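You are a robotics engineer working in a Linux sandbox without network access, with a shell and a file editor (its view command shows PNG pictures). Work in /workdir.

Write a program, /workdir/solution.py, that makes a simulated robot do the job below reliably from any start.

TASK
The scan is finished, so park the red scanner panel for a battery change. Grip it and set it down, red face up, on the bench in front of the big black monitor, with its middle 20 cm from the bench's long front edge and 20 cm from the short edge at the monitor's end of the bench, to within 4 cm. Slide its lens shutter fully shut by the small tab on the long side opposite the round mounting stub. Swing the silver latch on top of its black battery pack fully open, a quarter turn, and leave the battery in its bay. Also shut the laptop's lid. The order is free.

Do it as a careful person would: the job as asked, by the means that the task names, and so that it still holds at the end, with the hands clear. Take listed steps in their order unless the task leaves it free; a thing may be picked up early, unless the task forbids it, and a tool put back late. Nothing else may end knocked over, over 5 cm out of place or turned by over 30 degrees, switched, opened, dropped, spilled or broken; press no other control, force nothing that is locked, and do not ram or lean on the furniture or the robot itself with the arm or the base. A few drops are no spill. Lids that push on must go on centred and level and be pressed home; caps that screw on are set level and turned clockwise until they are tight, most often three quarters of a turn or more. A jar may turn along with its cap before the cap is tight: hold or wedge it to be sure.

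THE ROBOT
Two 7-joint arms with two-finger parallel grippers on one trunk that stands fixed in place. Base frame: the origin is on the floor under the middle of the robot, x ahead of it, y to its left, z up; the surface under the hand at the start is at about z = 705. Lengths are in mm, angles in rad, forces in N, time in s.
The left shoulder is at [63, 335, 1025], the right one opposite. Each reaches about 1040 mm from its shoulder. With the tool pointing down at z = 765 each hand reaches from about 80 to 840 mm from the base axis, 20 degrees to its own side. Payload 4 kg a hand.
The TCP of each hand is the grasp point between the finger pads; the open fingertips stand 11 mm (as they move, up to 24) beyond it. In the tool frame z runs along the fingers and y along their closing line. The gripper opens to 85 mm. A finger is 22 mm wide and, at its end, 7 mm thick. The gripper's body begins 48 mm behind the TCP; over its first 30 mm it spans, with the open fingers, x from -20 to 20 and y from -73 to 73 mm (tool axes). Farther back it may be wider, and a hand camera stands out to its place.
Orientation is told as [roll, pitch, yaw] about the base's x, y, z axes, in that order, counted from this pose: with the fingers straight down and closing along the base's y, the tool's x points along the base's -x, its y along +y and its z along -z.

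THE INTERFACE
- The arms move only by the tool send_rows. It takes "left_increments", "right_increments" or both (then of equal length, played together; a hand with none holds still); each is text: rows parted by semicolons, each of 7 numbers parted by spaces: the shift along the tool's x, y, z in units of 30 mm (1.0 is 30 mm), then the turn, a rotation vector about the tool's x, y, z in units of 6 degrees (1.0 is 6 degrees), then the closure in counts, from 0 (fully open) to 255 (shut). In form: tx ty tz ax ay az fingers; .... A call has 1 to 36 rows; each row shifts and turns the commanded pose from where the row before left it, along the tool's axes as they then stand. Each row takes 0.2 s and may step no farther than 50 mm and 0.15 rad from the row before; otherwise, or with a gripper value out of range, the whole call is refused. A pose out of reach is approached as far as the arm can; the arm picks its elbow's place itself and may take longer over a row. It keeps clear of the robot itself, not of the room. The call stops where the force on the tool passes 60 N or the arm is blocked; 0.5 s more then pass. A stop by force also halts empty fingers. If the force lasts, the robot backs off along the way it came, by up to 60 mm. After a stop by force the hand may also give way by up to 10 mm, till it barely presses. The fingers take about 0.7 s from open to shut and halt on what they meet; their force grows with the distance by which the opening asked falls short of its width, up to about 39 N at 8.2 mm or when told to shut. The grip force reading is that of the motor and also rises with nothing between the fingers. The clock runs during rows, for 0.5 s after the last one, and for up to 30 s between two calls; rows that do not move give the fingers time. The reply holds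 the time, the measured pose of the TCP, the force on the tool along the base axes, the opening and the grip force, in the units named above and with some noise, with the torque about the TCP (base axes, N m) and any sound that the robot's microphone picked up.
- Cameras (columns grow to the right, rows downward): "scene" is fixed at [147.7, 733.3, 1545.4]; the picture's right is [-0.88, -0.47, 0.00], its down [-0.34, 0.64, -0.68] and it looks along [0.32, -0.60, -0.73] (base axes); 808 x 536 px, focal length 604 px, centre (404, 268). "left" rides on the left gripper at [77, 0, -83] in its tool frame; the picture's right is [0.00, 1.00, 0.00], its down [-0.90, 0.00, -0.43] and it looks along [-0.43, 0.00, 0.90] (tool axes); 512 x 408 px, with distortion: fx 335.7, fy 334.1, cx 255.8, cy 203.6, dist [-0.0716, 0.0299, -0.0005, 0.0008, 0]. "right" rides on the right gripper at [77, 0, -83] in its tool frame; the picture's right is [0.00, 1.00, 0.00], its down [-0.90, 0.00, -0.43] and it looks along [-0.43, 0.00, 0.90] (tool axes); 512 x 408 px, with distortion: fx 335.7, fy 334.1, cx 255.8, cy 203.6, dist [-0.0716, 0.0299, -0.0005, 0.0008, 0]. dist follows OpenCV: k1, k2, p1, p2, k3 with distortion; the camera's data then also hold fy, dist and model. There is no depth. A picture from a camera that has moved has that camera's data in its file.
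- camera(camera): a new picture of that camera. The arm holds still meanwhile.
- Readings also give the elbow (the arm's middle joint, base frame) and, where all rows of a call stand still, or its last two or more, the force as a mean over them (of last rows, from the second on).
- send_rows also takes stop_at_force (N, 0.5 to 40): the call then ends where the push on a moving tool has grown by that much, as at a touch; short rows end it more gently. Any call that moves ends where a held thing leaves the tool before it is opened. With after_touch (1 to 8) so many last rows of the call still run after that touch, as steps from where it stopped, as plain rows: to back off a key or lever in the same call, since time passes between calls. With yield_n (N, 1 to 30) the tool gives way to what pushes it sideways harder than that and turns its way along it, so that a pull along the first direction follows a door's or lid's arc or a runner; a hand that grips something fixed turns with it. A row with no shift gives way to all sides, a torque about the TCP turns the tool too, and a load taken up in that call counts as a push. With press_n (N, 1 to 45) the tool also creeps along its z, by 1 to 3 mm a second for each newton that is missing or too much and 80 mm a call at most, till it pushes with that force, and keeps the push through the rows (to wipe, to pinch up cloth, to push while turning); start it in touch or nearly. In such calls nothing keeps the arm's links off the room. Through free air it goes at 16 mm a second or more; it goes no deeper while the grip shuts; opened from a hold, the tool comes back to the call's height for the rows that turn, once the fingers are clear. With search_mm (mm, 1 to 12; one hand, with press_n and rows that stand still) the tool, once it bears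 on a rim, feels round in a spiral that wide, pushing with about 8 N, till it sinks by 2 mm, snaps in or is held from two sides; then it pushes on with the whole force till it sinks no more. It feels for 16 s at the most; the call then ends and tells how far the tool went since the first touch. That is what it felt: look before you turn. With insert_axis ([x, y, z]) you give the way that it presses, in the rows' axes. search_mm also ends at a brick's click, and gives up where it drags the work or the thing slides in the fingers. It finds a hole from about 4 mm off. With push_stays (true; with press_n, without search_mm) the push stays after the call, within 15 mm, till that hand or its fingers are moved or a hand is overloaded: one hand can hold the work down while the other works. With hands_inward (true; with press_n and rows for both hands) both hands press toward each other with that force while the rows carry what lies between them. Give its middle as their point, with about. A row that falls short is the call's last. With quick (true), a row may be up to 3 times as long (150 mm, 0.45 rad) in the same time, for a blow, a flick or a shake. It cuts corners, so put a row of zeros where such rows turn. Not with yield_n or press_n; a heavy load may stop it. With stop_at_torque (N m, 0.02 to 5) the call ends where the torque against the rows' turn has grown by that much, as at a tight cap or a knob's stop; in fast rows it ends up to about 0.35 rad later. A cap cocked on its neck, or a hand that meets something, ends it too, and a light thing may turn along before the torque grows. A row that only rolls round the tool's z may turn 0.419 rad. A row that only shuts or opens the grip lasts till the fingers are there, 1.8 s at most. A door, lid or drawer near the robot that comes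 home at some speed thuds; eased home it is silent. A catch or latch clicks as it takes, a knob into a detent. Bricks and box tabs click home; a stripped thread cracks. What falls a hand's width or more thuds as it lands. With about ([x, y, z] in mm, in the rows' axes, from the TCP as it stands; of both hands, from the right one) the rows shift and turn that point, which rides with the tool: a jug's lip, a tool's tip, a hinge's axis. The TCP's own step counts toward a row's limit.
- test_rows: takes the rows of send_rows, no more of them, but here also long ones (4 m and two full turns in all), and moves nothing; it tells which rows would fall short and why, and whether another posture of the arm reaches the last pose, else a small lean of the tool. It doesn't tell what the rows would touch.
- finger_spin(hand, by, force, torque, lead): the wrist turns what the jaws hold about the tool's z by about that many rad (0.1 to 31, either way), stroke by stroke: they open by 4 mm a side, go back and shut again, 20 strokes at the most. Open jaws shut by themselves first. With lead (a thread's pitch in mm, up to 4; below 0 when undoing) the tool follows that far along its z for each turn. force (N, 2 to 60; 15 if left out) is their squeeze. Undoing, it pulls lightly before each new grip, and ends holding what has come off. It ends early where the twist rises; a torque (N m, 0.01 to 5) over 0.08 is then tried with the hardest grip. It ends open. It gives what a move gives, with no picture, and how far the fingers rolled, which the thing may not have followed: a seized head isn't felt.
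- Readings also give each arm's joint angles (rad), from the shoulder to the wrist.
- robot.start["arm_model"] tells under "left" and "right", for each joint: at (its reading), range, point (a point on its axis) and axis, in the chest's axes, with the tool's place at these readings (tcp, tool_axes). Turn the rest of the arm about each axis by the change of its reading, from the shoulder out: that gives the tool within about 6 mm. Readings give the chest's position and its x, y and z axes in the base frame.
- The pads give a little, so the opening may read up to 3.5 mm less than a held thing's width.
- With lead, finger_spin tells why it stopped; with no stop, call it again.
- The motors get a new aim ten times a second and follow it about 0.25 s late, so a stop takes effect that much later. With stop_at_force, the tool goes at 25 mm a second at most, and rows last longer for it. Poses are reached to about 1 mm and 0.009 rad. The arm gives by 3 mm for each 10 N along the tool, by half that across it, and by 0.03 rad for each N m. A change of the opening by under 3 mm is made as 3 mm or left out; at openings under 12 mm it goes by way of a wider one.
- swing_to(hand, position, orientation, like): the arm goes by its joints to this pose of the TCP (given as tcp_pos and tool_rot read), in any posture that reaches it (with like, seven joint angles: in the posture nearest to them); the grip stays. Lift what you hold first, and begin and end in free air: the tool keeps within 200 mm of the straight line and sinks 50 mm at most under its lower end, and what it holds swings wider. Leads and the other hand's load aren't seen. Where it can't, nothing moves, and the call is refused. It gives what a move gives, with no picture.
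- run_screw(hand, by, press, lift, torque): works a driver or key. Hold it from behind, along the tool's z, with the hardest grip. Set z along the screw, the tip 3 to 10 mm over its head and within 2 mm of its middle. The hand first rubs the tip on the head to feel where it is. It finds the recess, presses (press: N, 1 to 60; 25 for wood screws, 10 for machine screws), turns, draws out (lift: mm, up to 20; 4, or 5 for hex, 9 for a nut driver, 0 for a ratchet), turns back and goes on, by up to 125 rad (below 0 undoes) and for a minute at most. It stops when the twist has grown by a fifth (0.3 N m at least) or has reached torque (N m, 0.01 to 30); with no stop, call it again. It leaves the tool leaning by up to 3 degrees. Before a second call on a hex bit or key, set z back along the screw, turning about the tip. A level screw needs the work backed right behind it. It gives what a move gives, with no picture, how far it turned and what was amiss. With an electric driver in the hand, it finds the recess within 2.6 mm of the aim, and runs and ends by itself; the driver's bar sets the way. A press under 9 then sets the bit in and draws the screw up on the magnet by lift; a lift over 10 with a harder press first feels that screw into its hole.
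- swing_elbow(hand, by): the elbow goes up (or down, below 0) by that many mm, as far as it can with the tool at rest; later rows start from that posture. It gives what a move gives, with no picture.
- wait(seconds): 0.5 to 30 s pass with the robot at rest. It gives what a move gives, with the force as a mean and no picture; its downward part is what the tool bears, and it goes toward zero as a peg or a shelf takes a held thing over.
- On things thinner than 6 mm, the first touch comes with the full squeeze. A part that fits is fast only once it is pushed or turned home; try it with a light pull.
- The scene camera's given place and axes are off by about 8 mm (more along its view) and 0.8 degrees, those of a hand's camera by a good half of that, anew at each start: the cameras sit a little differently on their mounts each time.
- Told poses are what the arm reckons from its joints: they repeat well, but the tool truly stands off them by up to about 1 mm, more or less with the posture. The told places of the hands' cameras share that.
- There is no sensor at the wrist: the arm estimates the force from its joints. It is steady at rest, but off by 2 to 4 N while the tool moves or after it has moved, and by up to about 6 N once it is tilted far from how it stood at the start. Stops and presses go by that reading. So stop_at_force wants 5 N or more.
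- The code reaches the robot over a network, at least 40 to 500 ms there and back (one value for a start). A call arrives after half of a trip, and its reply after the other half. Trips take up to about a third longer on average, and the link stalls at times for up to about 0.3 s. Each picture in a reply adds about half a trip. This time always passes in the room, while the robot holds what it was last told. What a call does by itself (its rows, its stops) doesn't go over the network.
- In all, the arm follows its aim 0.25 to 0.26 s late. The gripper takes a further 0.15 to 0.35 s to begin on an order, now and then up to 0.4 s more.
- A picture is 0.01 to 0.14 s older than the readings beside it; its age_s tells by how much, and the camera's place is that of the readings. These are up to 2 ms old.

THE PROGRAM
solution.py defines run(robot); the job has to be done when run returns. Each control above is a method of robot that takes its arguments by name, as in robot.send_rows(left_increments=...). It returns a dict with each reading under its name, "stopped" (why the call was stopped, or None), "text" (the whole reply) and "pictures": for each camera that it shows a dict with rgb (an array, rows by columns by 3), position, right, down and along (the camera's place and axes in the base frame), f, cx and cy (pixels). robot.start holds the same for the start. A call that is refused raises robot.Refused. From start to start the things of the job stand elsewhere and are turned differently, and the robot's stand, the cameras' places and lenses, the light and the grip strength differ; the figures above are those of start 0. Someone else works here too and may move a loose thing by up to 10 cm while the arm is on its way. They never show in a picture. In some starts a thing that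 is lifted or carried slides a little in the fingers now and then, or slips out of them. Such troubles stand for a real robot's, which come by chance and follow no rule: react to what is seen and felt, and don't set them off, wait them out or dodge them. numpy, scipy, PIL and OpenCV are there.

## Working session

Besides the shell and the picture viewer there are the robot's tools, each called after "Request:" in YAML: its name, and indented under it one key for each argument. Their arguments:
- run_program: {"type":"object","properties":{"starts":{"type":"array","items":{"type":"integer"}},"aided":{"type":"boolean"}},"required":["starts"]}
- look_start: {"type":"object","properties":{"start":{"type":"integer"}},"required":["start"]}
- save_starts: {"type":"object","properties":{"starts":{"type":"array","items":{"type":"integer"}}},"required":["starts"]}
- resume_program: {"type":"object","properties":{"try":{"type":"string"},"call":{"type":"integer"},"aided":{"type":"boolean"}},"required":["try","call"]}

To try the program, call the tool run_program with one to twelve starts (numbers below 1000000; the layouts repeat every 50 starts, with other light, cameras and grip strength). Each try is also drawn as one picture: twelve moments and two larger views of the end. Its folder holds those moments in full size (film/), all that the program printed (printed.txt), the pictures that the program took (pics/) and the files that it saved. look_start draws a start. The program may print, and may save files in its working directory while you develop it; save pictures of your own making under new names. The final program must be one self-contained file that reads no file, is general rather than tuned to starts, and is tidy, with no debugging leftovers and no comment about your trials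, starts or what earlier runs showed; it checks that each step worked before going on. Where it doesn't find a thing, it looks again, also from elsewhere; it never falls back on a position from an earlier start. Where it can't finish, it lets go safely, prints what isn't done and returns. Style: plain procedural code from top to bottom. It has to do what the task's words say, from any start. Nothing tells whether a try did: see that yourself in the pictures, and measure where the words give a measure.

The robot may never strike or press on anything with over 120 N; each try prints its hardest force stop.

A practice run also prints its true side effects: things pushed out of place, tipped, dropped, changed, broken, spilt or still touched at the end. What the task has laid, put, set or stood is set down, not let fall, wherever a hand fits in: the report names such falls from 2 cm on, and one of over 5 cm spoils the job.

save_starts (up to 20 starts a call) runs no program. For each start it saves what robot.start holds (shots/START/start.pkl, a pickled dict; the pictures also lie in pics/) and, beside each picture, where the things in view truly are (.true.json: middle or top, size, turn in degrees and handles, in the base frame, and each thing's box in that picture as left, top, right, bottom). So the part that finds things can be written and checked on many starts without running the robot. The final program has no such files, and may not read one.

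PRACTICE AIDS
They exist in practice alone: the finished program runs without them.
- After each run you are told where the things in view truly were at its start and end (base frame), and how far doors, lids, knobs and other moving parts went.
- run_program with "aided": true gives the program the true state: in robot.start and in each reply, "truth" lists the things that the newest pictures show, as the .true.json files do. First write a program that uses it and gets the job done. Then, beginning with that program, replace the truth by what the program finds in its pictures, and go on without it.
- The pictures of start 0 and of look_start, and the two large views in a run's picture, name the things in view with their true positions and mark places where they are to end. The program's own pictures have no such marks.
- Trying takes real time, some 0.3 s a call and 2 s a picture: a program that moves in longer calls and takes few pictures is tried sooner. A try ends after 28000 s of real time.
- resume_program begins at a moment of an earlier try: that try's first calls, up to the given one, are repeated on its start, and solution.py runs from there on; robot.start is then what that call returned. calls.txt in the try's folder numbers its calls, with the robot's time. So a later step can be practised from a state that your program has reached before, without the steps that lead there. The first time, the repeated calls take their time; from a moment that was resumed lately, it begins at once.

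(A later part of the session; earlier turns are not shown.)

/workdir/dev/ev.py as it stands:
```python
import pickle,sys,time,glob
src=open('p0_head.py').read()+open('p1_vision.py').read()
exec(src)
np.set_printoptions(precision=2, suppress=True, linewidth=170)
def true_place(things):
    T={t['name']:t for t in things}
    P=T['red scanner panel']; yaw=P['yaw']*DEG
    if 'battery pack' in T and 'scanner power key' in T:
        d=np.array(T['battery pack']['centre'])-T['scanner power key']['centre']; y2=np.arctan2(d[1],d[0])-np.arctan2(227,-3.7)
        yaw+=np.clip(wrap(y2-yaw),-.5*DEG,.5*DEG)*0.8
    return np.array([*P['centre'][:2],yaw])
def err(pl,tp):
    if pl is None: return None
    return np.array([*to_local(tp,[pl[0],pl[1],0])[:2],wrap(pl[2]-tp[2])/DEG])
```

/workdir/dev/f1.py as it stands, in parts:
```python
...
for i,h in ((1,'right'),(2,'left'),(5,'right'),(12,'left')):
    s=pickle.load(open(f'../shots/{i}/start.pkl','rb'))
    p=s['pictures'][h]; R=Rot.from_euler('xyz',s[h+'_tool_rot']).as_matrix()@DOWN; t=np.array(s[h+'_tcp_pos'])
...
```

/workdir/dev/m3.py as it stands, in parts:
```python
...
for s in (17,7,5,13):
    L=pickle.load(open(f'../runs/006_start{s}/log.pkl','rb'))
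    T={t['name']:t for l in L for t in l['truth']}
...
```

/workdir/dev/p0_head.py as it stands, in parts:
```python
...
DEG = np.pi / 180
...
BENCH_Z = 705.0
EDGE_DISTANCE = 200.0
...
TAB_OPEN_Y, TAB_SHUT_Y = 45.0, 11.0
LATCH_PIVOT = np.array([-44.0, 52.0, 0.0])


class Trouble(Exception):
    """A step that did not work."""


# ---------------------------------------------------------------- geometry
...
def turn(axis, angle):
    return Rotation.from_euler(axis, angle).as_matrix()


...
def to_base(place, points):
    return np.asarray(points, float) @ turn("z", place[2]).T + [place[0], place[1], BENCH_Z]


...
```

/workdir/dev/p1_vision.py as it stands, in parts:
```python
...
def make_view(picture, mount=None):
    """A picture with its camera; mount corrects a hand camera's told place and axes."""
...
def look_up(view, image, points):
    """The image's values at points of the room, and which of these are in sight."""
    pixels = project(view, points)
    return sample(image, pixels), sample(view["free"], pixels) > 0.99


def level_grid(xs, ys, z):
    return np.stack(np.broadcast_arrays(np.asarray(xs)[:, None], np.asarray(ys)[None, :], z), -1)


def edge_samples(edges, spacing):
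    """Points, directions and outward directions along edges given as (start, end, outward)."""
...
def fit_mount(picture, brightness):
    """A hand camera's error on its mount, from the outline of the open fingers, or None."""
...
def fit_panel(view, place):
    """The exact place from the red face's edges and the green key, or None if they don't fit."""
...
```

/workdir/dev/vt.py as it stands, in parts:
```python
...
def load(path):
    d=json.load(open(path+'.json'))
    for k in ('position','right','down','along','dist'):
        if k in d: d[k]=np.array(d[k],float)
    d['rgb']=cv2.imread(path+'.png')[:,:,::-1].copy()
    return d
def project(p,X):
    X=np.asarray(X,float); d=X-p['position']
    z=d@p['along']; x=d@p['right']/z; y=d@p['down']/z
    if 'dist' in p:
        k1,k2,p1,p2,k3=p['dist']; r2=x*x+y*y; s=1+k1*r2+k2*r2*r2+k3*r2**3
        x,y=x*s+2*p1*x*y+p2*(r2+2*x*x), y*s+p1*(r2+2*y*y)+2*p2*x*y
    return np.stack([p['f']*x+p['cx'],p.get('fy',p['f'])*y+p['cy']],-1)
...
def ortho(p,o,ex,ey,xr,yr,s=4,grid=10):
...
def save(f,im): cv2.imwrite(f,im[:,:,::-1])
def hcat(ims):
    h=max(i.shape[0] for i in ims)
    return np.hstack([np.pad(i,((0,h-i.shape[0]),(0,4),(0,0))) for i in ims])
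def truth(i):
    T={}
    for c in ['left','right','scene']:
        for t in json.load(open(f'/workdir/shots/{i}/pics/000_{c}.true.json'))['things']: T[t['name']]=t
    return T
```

```bash
cd /workdir/dev; python3 - <<'E'
import pickle,numpy as np
np.set_printoptions(precision=3,suppress=True,linewidth=160)
s=pickle.load(open('../shots/0/start.pkl','rb'))
print(s.keys())
for h in ('left','right'):
    m=s['arm_model'][h]
    print(h,type(m))
    if isinstance(m,dict):
        for k,v in m.items():
            if isinstance(v,list) and isinstance(v[0],dict):
                for j in v: print('  ',j)
            else: print(k,v)
print(s['text'][:1500])
E
cut -c1-260 ../runs/006_start13/printed.txt | head -50; sed -n 70,100p ../runs/005_start4/printed.txt | cut -c1-250
```

```text
dict_keys(['stopped', 'text', 'clock', 'left_tcp_pos', 'left_tool_rot', 'left_ft_force', 'left_torque', 'left_gripper_width', 'left_grip_force', 'left_joint angles', 'left_elbow', 'right_tcp_pos', 'right_tool_rot', 'right_ft_force', 'right_torque', 'right_gripper_width', 'right_grip_force', 'right_joint angles', 'right_elbow', 'chest position', 'chest axes', 'pictures', 'arm_model'])
left <class 'dict'>
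at [0.57491, 0.09634, -0.01833, 1.35944, 0.00175, 1.68546, 2.54853]
range [[-3.05433, 3.05433], [-2.19911, 2.19911], [-3.05433, 3.05433], [0.03491, 2.53073], [-3.05433, 3.05433], [-2.04204, 2.04204], [-3.05433, 3.05433]]
point [[60.0, 330.0, -128.4], [62.9, 334.5, 0.0], [83.4, 328.8, 209.4], [96.8, 312.6, 418.8], [265.0, 191.6, 442.7], [352.1, 132.6, 454.9], [352.1, 132.4, 287.4]]
axis [[0.0, 0.0, -1.0], [0.5437, 0.8393, 0.0], [0.0808, -0.0523, 0.9954], [0.559, 0.8292, -0.0018], [0.8238, -0.5551, 0.1147], [0.5588, 0.8293, 0.0], [0.0003, -0.0002, -1.0]]
slides [False, False, False, False, False, False, False]
tcp [352.1, 132.4, 145.4]
tool_axes [[-1.0, -0.0001, -0.0003], [-0.0001, 1.0, -0.0002], [0.0003, -0.0002, -1.0]]
right <class 'dict'>
at [0.49951, 0.07278, -0.07749, 1.38579, 0.00576, 1.68285, 2.56581]
range [[-3.05433, 3.05433], [-2.19911, 2.19911], [-3.05433, 3.05433], [0.03491, 2.53073], [-3.05433, 3.05433], [-2.04204, 2.04204], [-3.05433, 3.05433]]
point [[60.0, -330.0, -128.4], [62.6, -334.7, 0.0], [79.1, -333.0, 209.8], [89.0, -320.3, 419.7], [259.2, -202.1, 443.1], [347.4, -144.6, 455.0], [347.3, -144.5, 287.5]]
axis [[0.0, 0.0, 1.0], [-0.479, 0.8778, 0.0], [-0.0638, -0.0348, -0.9974], [-0.5453, 0.8382, 0.0056], [-0.8333, -0.5414, -0.1121], [-0.5448, 0.8386, -0.0001], [-0.0003, -0.0001, 1.0]]
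slides [False, False, False, False, False, False, False]
tcp [347.4, -144.5, 145.5]
tool_axes [[-1.0, -0.0004, -0.0003], [-0.0004, 1.0, 0.0001], [0.0003, 0.0001, -1.0]]
clock: 0.0
left_tcp_pos: [352.2, 132.4, 1170.2]
left_tool_rot: [0.0, 0.0, 0.0]
left_ft_force: [0.0, 0.0, 0.0]
left_torque: [0.0, 0.0, 0.0]
left_gripper_width: 85.3
left_grip_force: 0.1
left_joint angles: [0.574, 0.096, -0.019, 1.36, 0.002, 1.686, 2.548]
left_elbow: [96.9, 312.9, 1443.9]
right_tcp_pos: [347.6, -144.7, 1170.3]
right_tool_rot: [0.0, 0.0, 0.0]
right_ft_force: [0.0, 0.0, 0.0]
right_torque: [0.0, 0.0, 0.0]
right_gripper_width: 85.3
right_grip_force: 0.0
right_joint angles: [0.499, 0.073, -0.077, 1.386, 0.005, 1.682, 2.566]
right_elbow: [88.8, -319.9, 1444.0]
chest position: [0.1, 0.0, 1024.8]
chest axes: [[1.0, -0.0002, 0.0], [0.0002, 1.0, 0.0], [0.0, 0.0, 1.0]]
{'stopped': None, 'text': 'every row is in reach', 'every row is in reach': '', 'truth': [{'name': 'red scanner panel', 'centre': [394.0, -229.0, 755.0], 'size': [241.0, 320.0, 100.0], 'yaw': 165.0, 'tilt': 0, 'foot_top_z': [705.0, 804.0]}, {'name': 'bench spa
{'stopped': None, 'text': 'left hand would fall short: row 2, 3, 4 (row 2: joint 4 at its end (1 is at the shoulder); short by 274.0 mm and 0.0 rad; no clear posture reaches the last pose from here)', 'left hand would fall short': 'row 2, 3, 4 (row 2: joint 4 
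 t=1.8 left [418.3, 238.6, 1176.3] [0.15, 0.271, 0.063] F [1.7, -1.0, -0.9] T [0.31, 0.24, 0.04] w 85.3 0.0 stop None
   cam in tool [ 77.84   0.56 -82.48] [-43.07   0.28  90.25] [ -0.1  100.    -0.36] [0.374, 0.368, 0.145, 1.03, 0.017, 2.047, 2.875]
 t=3.6 left [607.6, 197.2, 1155.7] [0.096, -0.101, 0.049] F [0.5, -1.0, 0.5] T [0.13, 0.06, 0.1] w 85.3 0.2 stop None
   cam in tool [ 78.07   0.52 -82.62] [-43.28  -0.03  90.15] [ -0.21 100.    -0.06] [0.347, 0.616, 0.122, 0.649, 0.054, 1.81, 2.852]
swing t=8.8 left [289.6, 600.3, 1169.9] [-0.006, 0.0, 2.497] F [-0.4, -1.5, 0.8] T [0.35, 0.14, 0.06] w 85.3 0.0 stop None
    want [ 290.  600. 1170.] like [-0.86  0.5   0.    1.5   0.    1.2   1.5 ]
swing t=20.4 right [332.6, -212.7, 1046.5] [0.004, 0.449, 2.881] F [0.4, -1.6, 0.6] T [0.26, 0.33, 0.09] w 85.3 0.2 stop None
    want [ 332.54 -212.53 1046.89] like [ 0.84  0.5   0.    1.5   0.    1.2  -1.1 ]
   cam in tool [ 76.65  -0.69 -83.18] [-43.18  -0.1   90.2 ] [ -0.1  100.     0.06] [0.539, -0.201, -0.215, 2.129, 0.401, 1.005, -1.199]
swing t=32.5 right [397.4, -229.6, 1046.8] [0.0, 0.449, -0.26] F [0.0, -1.1, 1.3] T [0.1, 0.08, 0.02] w 85.3 0.0 stop None
    want [ 397.51 -229.94 1046.89] like [0.15 0.5  0.   1.5  0.   1.2  2.73]
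   cam in tool [ 77.19   0.49 -82.91] [-43.03   0.05  90.27] [ -0.12 100.    -0.12] [-0.061, 0.435, -0.305, 1.422, -0.084, 1.7, 2.644]
swing t=36.1 right [210.6, -211.1, 934.5] [0.002, -0.154, -0.265] F [1.5, -0.9, 0.1] T [0.24, 0.5, 0.0] w 85.3 0.1 stop None
    want [ 211.02 -211.03  934.52] like [0.92 0.5  0.   1.5  0.   1.2  1.96]
   cam in tool [ 77.14   0.69 -82.91] [-42.96  -0.02  90.3 ] [ -0.1  100.    -0.02] [0.037, -0.229, -0.667, 2.419, -0.021, 0.813, 2.194]
swing t=39.1 right [484.3, -253.2, 964.5] [0.002, -0.002, -0.264] F [-0.5, -2.2, 1.7] T [0.34, 0.06, -0.21] w 85.3 0.0 stop None
    want [ 483.83 -253.07  965.  ] like [0.19 0.5  0.   1.5  0.   1.2  2.69]
   cam in tool [ 76.86   0.38 -83.35] [-43.03   0.08  90.28] [ -0.05 100.    -0.12] [0.059, 0.375, -0.161, 1.674, 0.065, 1.096, 2.642]
 t=40.6 right [483.4, -253.0, 855.4] [-0.004, 0.003, -0.264] F [0.1, -0.6, 0.0] T [0.2, 0.05, -0.04] w 85.3 0.0 stop None
   cam in tool [ 77.79   0.26 -82.77] [-43.     0.14  90.28] [ -0.07 100.    -0.18] [0.068, 0.534, -0.157, 1.834, 0.113, 0.785, 2.594]
 t=42.2 right [483.0, -253.1, 965.3] [0.0, -0.003, -0.255] F [-0.2, -0.6, 0.3] T [0.06, 0.13, -0.12] w 85.3 0.0 stop None
swing t=52.1 right [483.7, -252.9, 965.2] [-0.002, 0.0, 2.883] F [0.7, -0.4, 0.3] T [-0.06, 0.29, -0.24] w 85.3 0.0 stop None
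    want [ 483.83 -253.07  965.  ] like [ 0.19  0.5   0.    1.5   0.    1.2  -0.45]
   cam in tool [ 76.74  -0.6  -83.1 ] [-43.03   0.02  90.27] [ -0.03 100.    -0.02] [0.075, 0.372, -0.141, 1.674, 0.056, 1.1, -0.49]
 t=53.6 right [483.8, -253.5, 855.0] [0.002, -0.005, 2.874] F [0.6, -1.3, 0.7] T [0.25, 0.08, -0.04] w 85.3 0.2 stop None
   cam in tool [ 76.12  -0.18 -82.68] [-43.13  -0.08  90.22] [  0.   100.     0.09] [0.094, 0.532, -0.115, 1.833, 0.082, 0.785, -0.518]
 t=55.1 right [482.9, -253.3, 964.9] [-0.004, 0.003, 2.883] F [-0.3, -1.2, -0.2] T [0.08, 0.11, -0.16] w 85.3 0.1 stop None
 t=91.5 left [749.9, 236.9, 959.9] [0.0, -0.41, 0.054] F [1.1, -0.8, 2.5] T [-0.03, 0.06, 0.0] w 0.0 21.8 stop None
    truth ([438.0, -88.0, 755.0], 91.0, 0) 0.0 72.5 48.8 []
 t=93.3 left [719.6, 235.9, 932.3] [0.002, -0.332, 0.044] F [0.4, 0.1, 0.1] T [0.02, 0.09, -0.02] w 0.0 21.9 stop None
    truth ([438.0, -88.0, 755.0], 91.0, 0) 0.0 72.5 38.7 []
 t=95.0 left [697.0, 234.3, 900.4] [-0.004, -0.248, 0.052] F [0.8, -0.6, 0.8] T [0.05, 0.12, -0.03] w 0.0 19.1 stop None
    truth ([438.0, -88.0, 755.0], 91.0, 0) 0.0 72.5 29.6 []
 t=96.8 left [678.7, 233.9, 863.4] [0.0, -0.169, 0.05] F [0.1, -0.5, 0.4] T [0.15, -0.01, -0.02] w 0.0 21.2 stop None
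    truth ([438.0, -88.0, 755.0], 91.0, 0) 0.0 72.5 20.0 []
 t=98.5 left [668.8, 233.0, 833.0] [0.004, -0.1, 0.051] F [-0.5, -0.4, -0.7] T [0.09, -0.01, 0.08] w 0.0 21.7 stop None
    truth ([438.0, -88.0, 755.0], 91.0, 0) 0.0 72.5 12.6 []
 t=100.1 left [664.9, 233.0, 807.8] [-0.002, -0.049, 0.05] F [0.2, -0.6, 0.2] T [0.05, 0.02, -0.02] w 0.0 21.5 stop None
    truth ([438.0, -88.0, 755.0], 91.0, 0) 0.0 72.5 6.7 []
 t=101.5 left [663.7, 233.5, 790.8] [-0.002, -0.019, 0.051] F [0.2, -1.4, -0.4] T [0.35, 0.02, 0.13] w 0.0 21.8 stop None
    truth ([438.0, -88.0, 755.0], 91.0, 0) None 72.5 2.9 []
 t=103.4 left [663.9, 233.3, 777.3] [-0.002, -0.019, 0.051] F [-0.4, -1.2, 1.0] T [0.26, 0.06, -0.05] w 0.0 18.9 stop stopped in row 1 (left hand): the force on the tool changed by as much as was asked; the commanded pose now lies on the row's line, 
    truth ([438.0, -88.0, 755.0], 91.0, 0) None 72.5 -0.0 ['heard: thud']
clock: 103.4
left_tcp_pos: [663.9, 233.3, 777.3]
left_tool_rot: [-0.002, -0.019, 0.051]
left_ft_force: [-0.4, -1.2, 1.0]
left_torque: [0.26, 0.06, -0.05]
left_gripper_width: 0.0
left_grip_force: 18.9
left_joint angles: [-0.127, 1.066, -0.635, 1.187, 0.642, 1.063, 2.539]
left_elbow: [422.9, 383.0, 1232.0]
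right_tcp_pos: [332.0, -399.7, 1149.2]
right_tool_rot: [0.005, 0.005, -0.002]
right_ft_force: [-0.2, 0.3, 0.9]
right_torque: [-0.03, -0.19, 0.1]
right_gripper_width: 19.9
right_grip_force: 0.0
```

```bash
cd /workdir/dev; cat > m4.py <<'E'
from vt import *
rows=[]
for i in range(30):
    T=truth(i); B=np.array(T['bench space in front of the monitor']['top']); P=T['red scanner panel']
    c=B-[210,-180,0]
    rows.append((i,P['centre'][0],P['centre'][1],P['yaw'],P['tilt'],c[0],c[1],P['centre'][0]-c[0],P['centre'][1]-c[1]))
    print(rows[-1][0],np.array(rows[-1][1:]), [k for k in T if k not in ('red scanner panel','bench space in front of the monitor','lens shutter','battery latch','laptop lid','battery pack','scanner power key','scanner scan key')])
ims=[]
for i in (0,7,10,23,14,29):
    T=truth(i); B=np.array(T['bench space in front of the monitor']['top']); c=B-[210,-180,0]
    for cam in ('right','scene'):
        p=load(f'../shots/{i}/pics/000_{cam}')
        ims.append(ortho(p,c,np.array([1.,0,0]),np.array([0,1.,0]),(-100,900),(-1500,100),s=.33,grid=100))
save('/tmp/a.png',np.vstack([hcat(ims[:6]),hcat(ims[6:])]))
E
python3 m4.py
```

```text
0 [ 379.  -99. -163.    0.  260.  410.  119. -509.] []
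1 [ 429. -340.  179.    0.  210.  460.  219. -800.] []
2 [ 403. -170.  179.    0.  210.  510.  193. -680.] []
3 [ 383. -206.   88.    0.  210.  460.  173. -666.] []
4 [ 417.  -88.   90.    0.  210.  510.  207. -598.] []
5 [ 463. -345. -107.    0.  210.  460.  253. -805.] []
6 [ 461. -285.  -98.    0.  210.  410.  251. -695.] []
7 [ 440. -297.   76.    2.  310.  560.  130. -857.] []
8 [ 415. -267.   91.    0.  210.  410.  205. -677.] []
9 [ 349. -166.  -79.    0.  210.  460.  139. -626.] []
10 [ 372. -423.   -6.    0.  210.  460.  162. -883.] []
11 [ 389. -235.   74.    2.  260.  410.  129. -645.] []
12 [ 386. -268. -163.    0.  210.  510.  176. -778.] []
13 [ 394. -229.  165.    0.  260.  510.  134. -739.] []
14 [ 344.  -68.    9.    0.  210.  460.  134. -528.] []
15 [ 357. -121.  -85.    0.  210.  410.  147. -531.] []
16 [ 390. -219.  -15.    0.  260.  410.  130. -629.] []
17 [ 483.  -39. -179.    0.  260.  460.  223. -499.] []
18 [ 407. -263.   -5.    0.  260.  460.  147. -723.] []
19 [ 454. -302.  -78.    0.  260.  460.  194. -762.] []
20 [ 406. -269. -173.    0.  210.  460.  196. -729.] []
21 [ 392. -226.   91.    0.  260.  460.  132. -686.] []
22 [ 391. -119. -106.    0.  260.  410.  131. -529.] []
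23 [ 383. -382.  -98.    0.  260.  410.  123. -792.] []
24 [ 396. -330.    2.    0.  260.  460.  136. -790.] []
25 [ 487. -259. -164.    0.  260.  510.  227. -769.] []
26 [ 409.  -78.  -91.    0.  210.  460.  199. -538.] []
27 [ 396. -324. -106.    0.  210.  460.  186. -784.] []
28 [ 361. -202.  -90.    0.  210.  410.  151. -612.] []
29 [ 399. -448. -174.    0.  210.  410.  189. -858.] []
```

View /tmp/a.png

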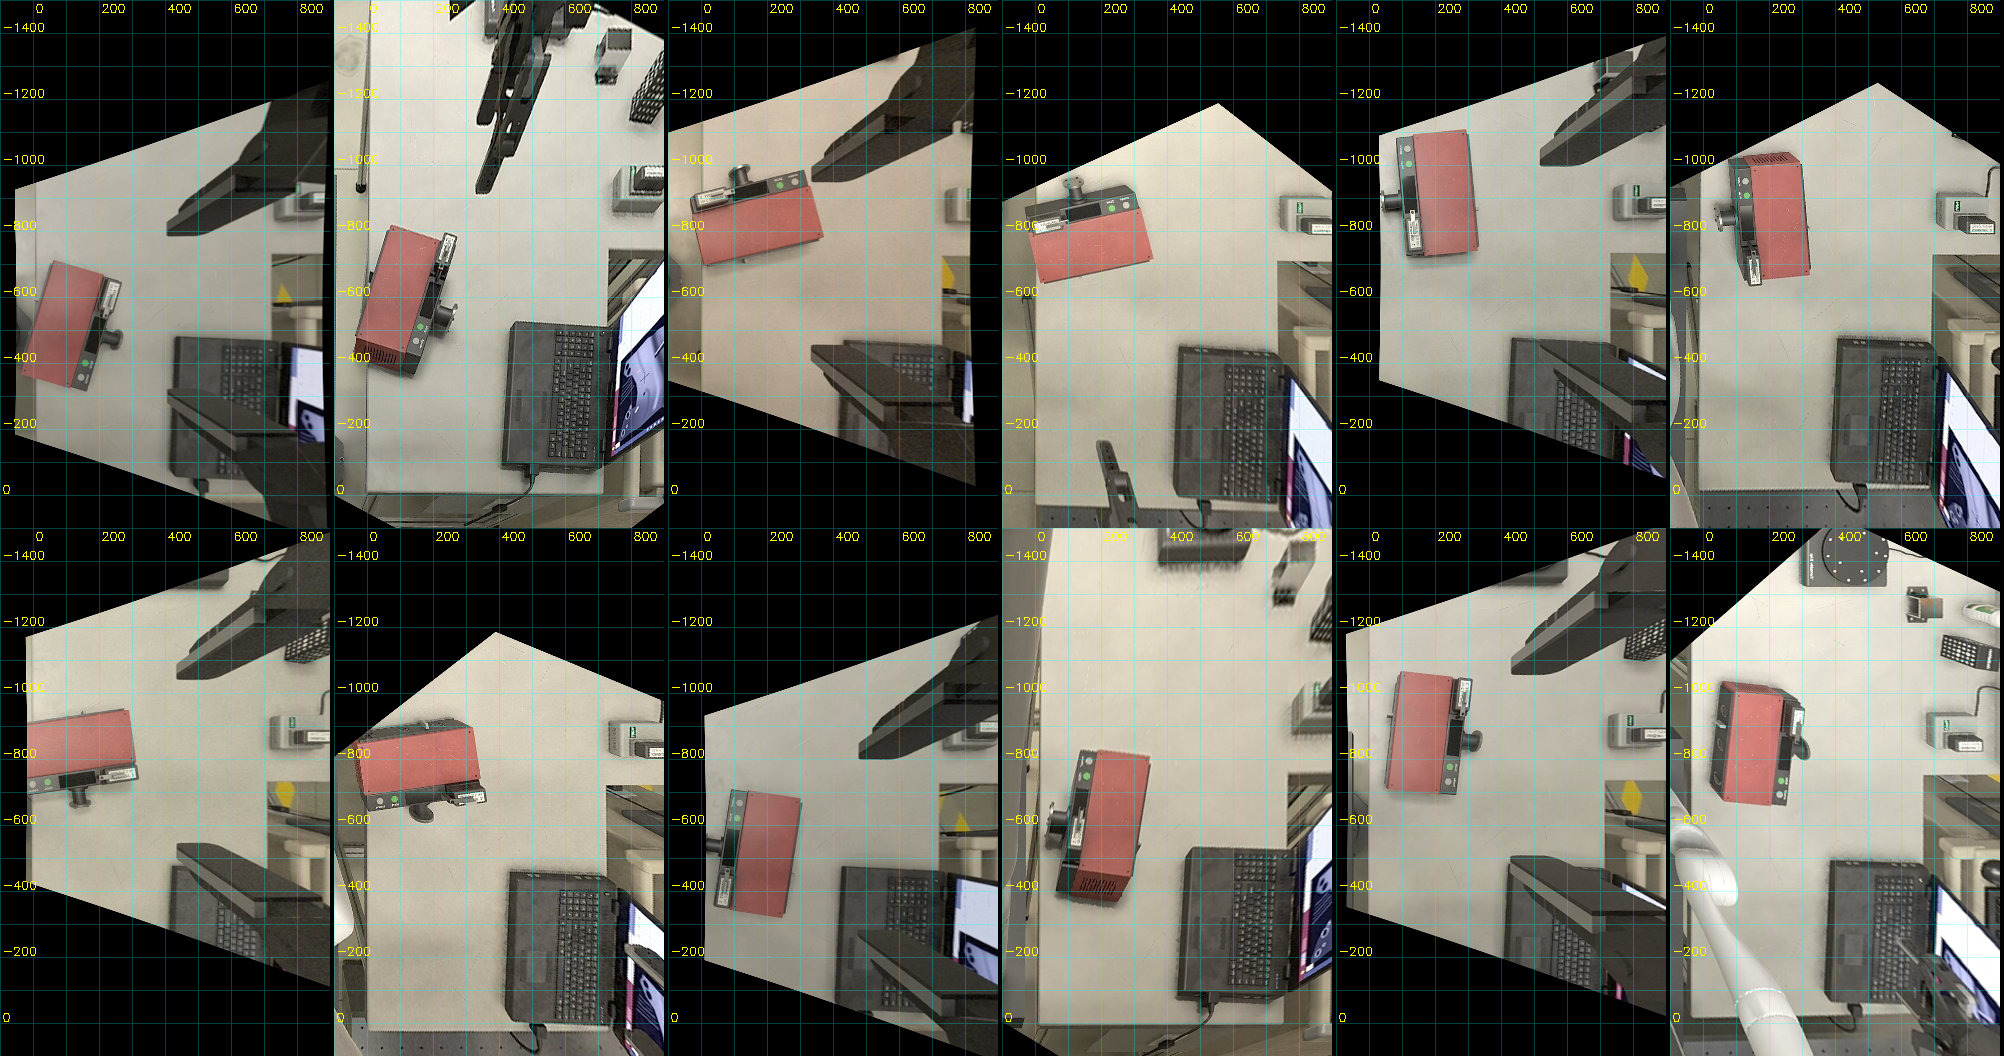

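```bash
cd /workdir/dev; python3 - <<'E'
s=open('p0_head.py').read()
s=s.replace('''LATCH_PIVOT = np.array([-44.0, 52.0, 0.0])
''','''LATCH_PIVOT = np.array([-44.0, 52.0, 0.0])

# The laptop in its own frame: origin on the bench under the hinge's middle, x to the rear.
LAPTOP_FRONT, LAPTOP_SIDE, LAPTOP_TOP = -288.0, 201.0, 30.0
HINGE = np.array([0.0, 0.0, 40.0])
SCREEN_TOP = 238.0
''')
open('p0_head.py','w').write(s)
E
cat > p2_vision.py <<'E'


# ---------------------------------------------------------------- finding the rest

def log_colour(view):
    return np.log(cv2.GaussianBlur(view["rgb"], (0, 0), 0.8) + 10)


def fit_laptop(view):
    """The laptop's place from the outline of its dark base, or None."""
    brightness = log_colour(view).mean(2)
    edges = [((LAPTOP_FRONT, -180, 0), (LAPTOP_FRONT, 180, 0), (-1, 0, 0))]
    edges += [((LAPTOP_FRONT + 15, y, LAPTOP_TOP), (-60, y, LAPTOP_TOP), (0, np.sign(y), 0))
              for y in (-LAPTOP_SIDE, LAPTOP_SIDE)]
    points, _, outward = edge_samples(edges, 25.0)
    place = np.array([950.0, 200.0, 0.0])
    for reach, step, yaws, band in ((300, 10, 4 * np.arange(-5, 6), 10), (16, 2, np.arange(-4, 5), 4)):
        span = np.arange(-reach, reach + 1, step)
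        origins = level_grid(place[0] + span, place[1] + span, BENCH_Z).reshape(-1, 1, 3)
        fits = []
        for yaw in place[2] + yaws * DEG:
            (outside, seen), (inside, also_seen) = (
                look_up(view, brightness, origins + (points + way * outward) @ turn("z", yaw).T)
                for way in (band, -band))
            contrast = np.clip(outside - inside, 0, 0.5) * (seen & also_seen)
            best = contrast.sum(1).argmax()
            fits.append((contrast[best], np.array([*origins[best, 0, :2], yaw])))
        contrast, place = max(fits, key=lambda fit: fit[0].sum())
    shares = [np.mean(contrast[outward @ edge[2] > 0.5] > 0.25) for edge in edges]
    return place if shares[0] > 0.7 and min(shares) > 0.4 else None


def on_lid(angle, radius, behind=0.0, y=0.0):
    """A point in the laptop's frame, so far out from the hinge and so far behind the lid."""
    return HINGE + turn("y", angle) @ [-radius, y, behind]


def lid_angle(view, laptop):
    """How far the lid is open, from the lit screen's top edge; None if no screen shows."""
    blue = log_colour(view)[..., 2]
    angles = np.arange(50, 116) * DEG
    (screen, seen), (bezel, _) = (
        look_up(view, blue, to_base(laptop, [[on_lid(angle, radius, y=y) for y in range(-140, 141, 10)]
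                                             for angle in angles]))
        for radius in (SCREEN_TOP - 10, SCREEN_TOP + 10))
    contrast = np.percentile((screen - bezel) * seen, 40, axis=1)
    if contrast.max() < 0.8:
        return None
    return np.average(angles, weights=np.maximum(contrast - 0.8 * contrast.max(), 0))


def bench_edge(view, start, heading, length):
    """The first straight edge met on the bench from start along heading: (point, normal) or None."""
    colour = log_colour(view)
    distances, along = np.arange(-12, 600, 2.0), np.arange(-length / 2, length / 2, 3.0)
    headings = heading + np.arange(-8, 8.1, 0.5) * DEG
    strength = np.zeros((len(headings), len(distances) - 12))
    for row, yaw in enumerate(headings):
        values, seen = look_up(view, colour, to_base([*start[:2], yaw], level_grid(distances, along, 0)))
        step = values[:-4] - values[4:]
        sharp = step[4:-4] - (step[:-8] + step[8:]) / 2
        sharp *= (seen[:-12] & seen[12:])[..., None]
        strength[row] = np.abs(np.median(sharp, axis=1)).max(1)
    strong = np.flatnonzero(strength.max(0) > 0.06)
    if len(strong) == 0:
        return None
    window = strength[:, :strong[0] + 12]
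    row, column = np.unravel_index(window.argmax(), window.shape)
    normal = turn("z", headings[row])[:, 0]
    return start + distances[column + 6] * normal, normal


def fit_goal(view, laptop):
    """The goal from the bench's front and short edges; its yaw is the bench's. None if unseen."""
    before_laptop = to_base(laptop, [LAPTOP_FRONT - 40, 100, 0])
    front = bench_edge(view, before_laptop, np.pi, 220)
    if front is None or np.linalg.norm(front[0] - before_laptop) < EDGE_DISTANCE:
        return None
    yaw = np.arctan2(-front[1][1], -front[1][0])
    short = bench_edge(view, (front[0] + before_laptop) / 2, yaw + np.pi / 2, 260)
    if short is None or abs(short[1] @ front[1]) > 4 * DEG:
        return None
    normals = np.array([front[1][:2], short[1][:2]])
    offsets = np.array([front[0] @ front[1], short[0] @ short[1]]) - EDGE_DISTANCE
    return np.append(np.linalg.solve(normals, offsets), yaw)


def tab_position(view, place):
    """The y of the shutter's grey tab on the panel's black side, or None."""
    ys = np.arange(-12, 68, 0.5)
    points = [[(x, y, z) for x, z in ((133, 50), (137, 50), (141, 48), (141, 42))] for y in ys]
    values, seen = look_up(view, log_colour(view).mean(2), to_base(place, points))
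    band = np.convolve(values.mean(1), np.ones(13) / 13, "same")
    contrast = band[20:-20] - np.maximum(band[:-40], band[40:])
    if not seen.all() or contrast.max() < 0.25:
        return None
    return np.average(ys[20:-20], weights=np.maximum(contrast - 0.7 * contrast.max(), 0))


def on_latch(angle, radius, ahead, z):
    """A point in the panel's frame, so far out from the latch's pivot and so far ahead of it."""
    return LATCH_PIVOT + turn("z", -angle) @ [ahead, radius, z]


def latch_angle(view, place):
    """How far the latch is open, from its bar over the red face; 0 where it isn't over it."""
    redness = log_colour(view) @ np.array([1, -1, 0], np.float32)
    angles = np.arange(50, 111) * DEG
    left, bar, right = (
        look_up(view, redness, to_base(place, [[on_latch(angle, radius, ahead + across, 102)
                                                for radius in range(40, 56, 3) for across in (-3, 0, 3)]
                                               for angle in angles]))[0].mean(1)
        for ahead in (-12, 0, 12))
    contrast = np.minimum(left, right) - bar
    if contrast.max() < 0.25:
        return 0.0
    return np.average(angles, weights=np.maximum(contrast - 0.7 * contrast.max(), 0))
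E
sed -i "s/open('p1_vision.py').read()/open('p1_vision.py').read()+open('p2_vision.py').read()/" ev.py
cat > t3.py <<'E'
exec(open('ev.py').read())
import vt
def rep(tag,v,T):
    pv=np.array(T['laptop lid']['pivot']); B=np.array(T['bench space in front of the monitor']['top'])
    t=time.time(); lp=fit_laptop(v); t1=time.time()-t
    tl=np.array([pv[0],pv[1],3*DEG])
    a=lid_angle(v,lp if lp is not None else tl)
    t=time.time(); g=fit_goal(v,lp if lp is not None else tl); t2=time.time()-t
    print(tag,'laptop',err(lp,tl),'lid',a and round(a/DEG,1),'goal',err(g,np.array([B[0]-10,B[1]-20,0])),'%.1f %.1f'%(t1,t2))
for s in (17,7,5,13):
    L=pickle.load(open(f'../runs/006_start{s}/log.pkl','rb'))
    T={t['name']:t for l in L for t in l['truth']}; tp=true_place([t for l in L for t in l['truth']])
    Ll=[l for l in L if l['hand']=='left']
    m=fit_mount(Ll[0]['pic'],np.mean([l['pic']['rgb'].max(2) for l in Ll],0).astype(np.float32))
    for l in Ll: rep((s,l['tag']),make_view(l['pic'],m),T)
    for l in L:
        if l['tag'] in ('tab','over','over2'):
            v=make_view(l['pic'],np.zeros(6)); p=fit_panel(v,tp); print('    ',l['tag'],tab_position(v,p),latch_angle(v,p))
for i in range(30):
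    s=pickle.load(open(f'../shots/{i}/start.pkl','rb'))
    rep(i,make_view(s['pictures']['left'],np.zeros(6)),vt.truth(i))
E
python3 t3.py
```

```text
(17, 'start') laptop [ 2.94 -1.16 -1.  ] lid None goal [-1.29 -1.36  0.  ] 0.4 0.3
(17, 'corner') laptop None lid None goal [-1.62 -1.72  0.5 ] 0.3 0.3
(17, 'laptop') laptop [ 4.84 -3.26 -1.  ] lid 112.1 goal None 0.3 0.2
     over 55.61896537324471 0.0
     over2 55.67948627001938 0.0
     tab 46.148825779841786 0.0
(7, 'start') laptop None lid None goal [-4.18 -3.28 -1.  ] 0.3 0.3
(7, 'corner') laptop None lid None goal [-1.62 -1.88  0.5 ] 0.3 0.3
(7, 'laptop') laptop [ 4.84 -3.26 -1.  ] lid 111.6 goal None 0.3 0.1
     over None 0.0
     over2 None 0.0
     tab 46.934211157844494 0.0
(5, 'start') laptop None lid None goal None 0.3 0.1
(5, 'corner') laptop None lid None goal [6.22 6.1  0.  ] 0.3 0.3
(5, 'laptop') laptop [13.03  0.32  0.  ] lid 106.9 goal None 0.3 0.1
     over None 0.0
     over2 None 0.0
     tab 46.30785842880106 0.0
(13, 'start') laptop None lid None goal [-1.99 -4.89 -0.5 ] 0.3 0.3
(13, 'corner') laptop None lid None goal [-1.78 -4.3   0.  ] 0.3 0.3
(13, 'laptop') laptop [ 2.73 -5.15 -1.  ] lid 108.4 goal None 0.4 0.2
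     over None 0.0
     over2 None 0.0
     tab 46.804190192738545 0.0
0 laptop [17.13  2.11  0.  ] lid None goal [-0.78  2.79  0.  ] 0.4 0.4
1 laptop None lid 68.0 goal None 0.4 0.2
2 laptop None lid None goal [10.22  5.7   0.  ] 0.4 0.4
3 laptop None lid None goal None 0.4 0.2
4 laptop None lid None goal [ 4.14  9.25 -0.5 ] 0.4 0.4
5 laptop None lid None goal None 0.4 0.2
6 laptop None lid 70.7 goal None 0.4 0.2
7 laptop None lid None goal [-8.  -6.7 -0.5] 0.4 0.4
8 laptop None lid None goal None 0.5 0.1
9 laptop None lid 67.0 goal None 0.3 0.1
10 laptop None lid None goal None 0.3 0.1
11 laptop None lid 56.0 goal [  4.22 -11.92   0.  ] 0.3 0.3
12 laptop None lid None goal None 0.3 0.1
13 laptop None lid None goal [-1.78 -2.3   0.  ] 0.3 0.3
14 laptop None lid 60.0 goal None 0.3 0.1
15 laptop [7.04 0.63 0.  ] lid 61.0 goal [17.41 -4.61  0.5 ] 0.3 0.3
16 laptop None lid None goal [0.22 9.87 0.  ] 0.3 0.3
17 laptop [ 2.84 -3.15 -1.  ] lid None goal [ 0.56  3.77 -0.5 ] 0.3 0.3
18 laptop None lid None goal [0.22 1.87 0.  ] 0.3 0.3
19 laptop None lid None goal [ 4.66 -9.22  1.  ] 0.3 0.3
20 laptop None lid 63.0 goal None 0.3 0.1
21 laptop None lid None goal [  2.22 -12.12   0.  ] 0.3 0.3
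22 laptop [-3.47 -8.83 -1.  ] lid None goal [-3.68 -6.51 -1.  ] 0.3 0.3
23 laptop None lid 63.0 goal None 0.3 0.1
24 laptop None lid None goal [0.22 0.21 0.  ] 0.3 0.3
25 laptop None lid None goal [-7.64  0.23  0.5 ] 0.3 0.3
26 laptop [-3.26 -4.84  0.  ] lid 63.0 goal [ -2.78 -13.13   0.  ] 0.3 0.3
27 laptop None lid 70.0 goal None 0.3 0.1
28 laptop None lid 67.0 goal None 0.3 0.1
29 laptop None lid None goal None 0.3 0.1
```

```bash
cd /workdir/dev; cat > t4.py <<'E'
exec(open('ev.py').read())
import vt
ims=[]
for s in (17,7,5,13):
    L=pickle.load(open(f'../runs/006_start{s}/log.pkl','rb'))
    Ll=[l for l in L if l['hand']=='left']
    m=fit_mount(Ll[0]['pic'],np.mean([l['pic']['rgb'].max(2) for l in Ll],0).astype(np.float32))
    view=make_view(Ll[2]['pic'],m); laptop=fit_laptop(view)
    blue = log_colour(view)[..., 2]
    angles = np.arange(50, 116,2) * DEG
    (screen, seen), (bezel, _) = (look_up(view, blue, to_base(laptop, [[on_lid(angle, radius, y=y) for y in range(-140, 141, 10)] for angle in angles])) for radius in (SCREEN_TOP - 10, SCREEN_TOP + 10))
    print(np.percentile((screen - bezel) * seen, 40, axis=1))
    im=cv2.resize(Ll[2]['pic']['rgb'],None,fx=2,fy=2)
    for a,c in ((75,(255,0,0)),(110,(0,255,0))):
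        for r in (228,248):
            for q in project(view,to_base(laptop,[on_lid(a*DEG,r,y=y) for y in range(-140,141,10)])): cv2.circle(im,tuple((q*2+.5).astype(int)),2,c,-1)
    ims.append(im[400:])
vt.save('/tmp/a.png',np.vstack([np.hstack(ims[:2]),np.hstack(ims[2:])]))
E
python3 t4.py
```

```text
[-0.06 -0.   -0.1  -0.    0.   -0.    0.   -0.05  0.   -1.93 -1.73  0.    2.04  1.72 -0.43 -0.89 -1.08 -0.53 -0.38 -0.17 -0.1  -0.15 -0.18 -0.19 -0.18 -0.13
 -0.19 -0.17  0.18  1.79  2.8   2.83  2.83]
[-0.01 -0.   -0.05 -0.    0.   -0.    0.    0.    0.09 -1.93 -2.08  0.01  2.22  1.53 -0.43 -0.77 -1.11 -0.52 -0.28 -0.2  -0.09 -0.16 -0.19 -0.09 -0.06 -0.06
  0.14  1.12  2.66  2.69  3.27  3.22  2.9 ]
[-0.02 -0.01 -0.03 -0.   -0.01  0.   -0.    0.    0.   -0.97 -2.43 -0.04  2.22  2.21  0.01 -0.69 -1.21 -0.6  -0.47 -0.23 -0.24 -0.19 -0.09  0.08  0.15  0.56
  1.27  2.49  2.57  2.6   2.59  2.52  2.52]
[-0.   -0.02 -0.05 -0.04 -0.   -0.    0.    0.    0.11 -1.18 -2.42  0.05  2.08  2.04 -0.02 -0.6  -1.11 -0.64 -0.71 -0.11 -0.1  -0.19 -0.07  0.07  0.03  0.73
  2.54  2.66  2.72  2.69  2.53  2.55  2.63]
```

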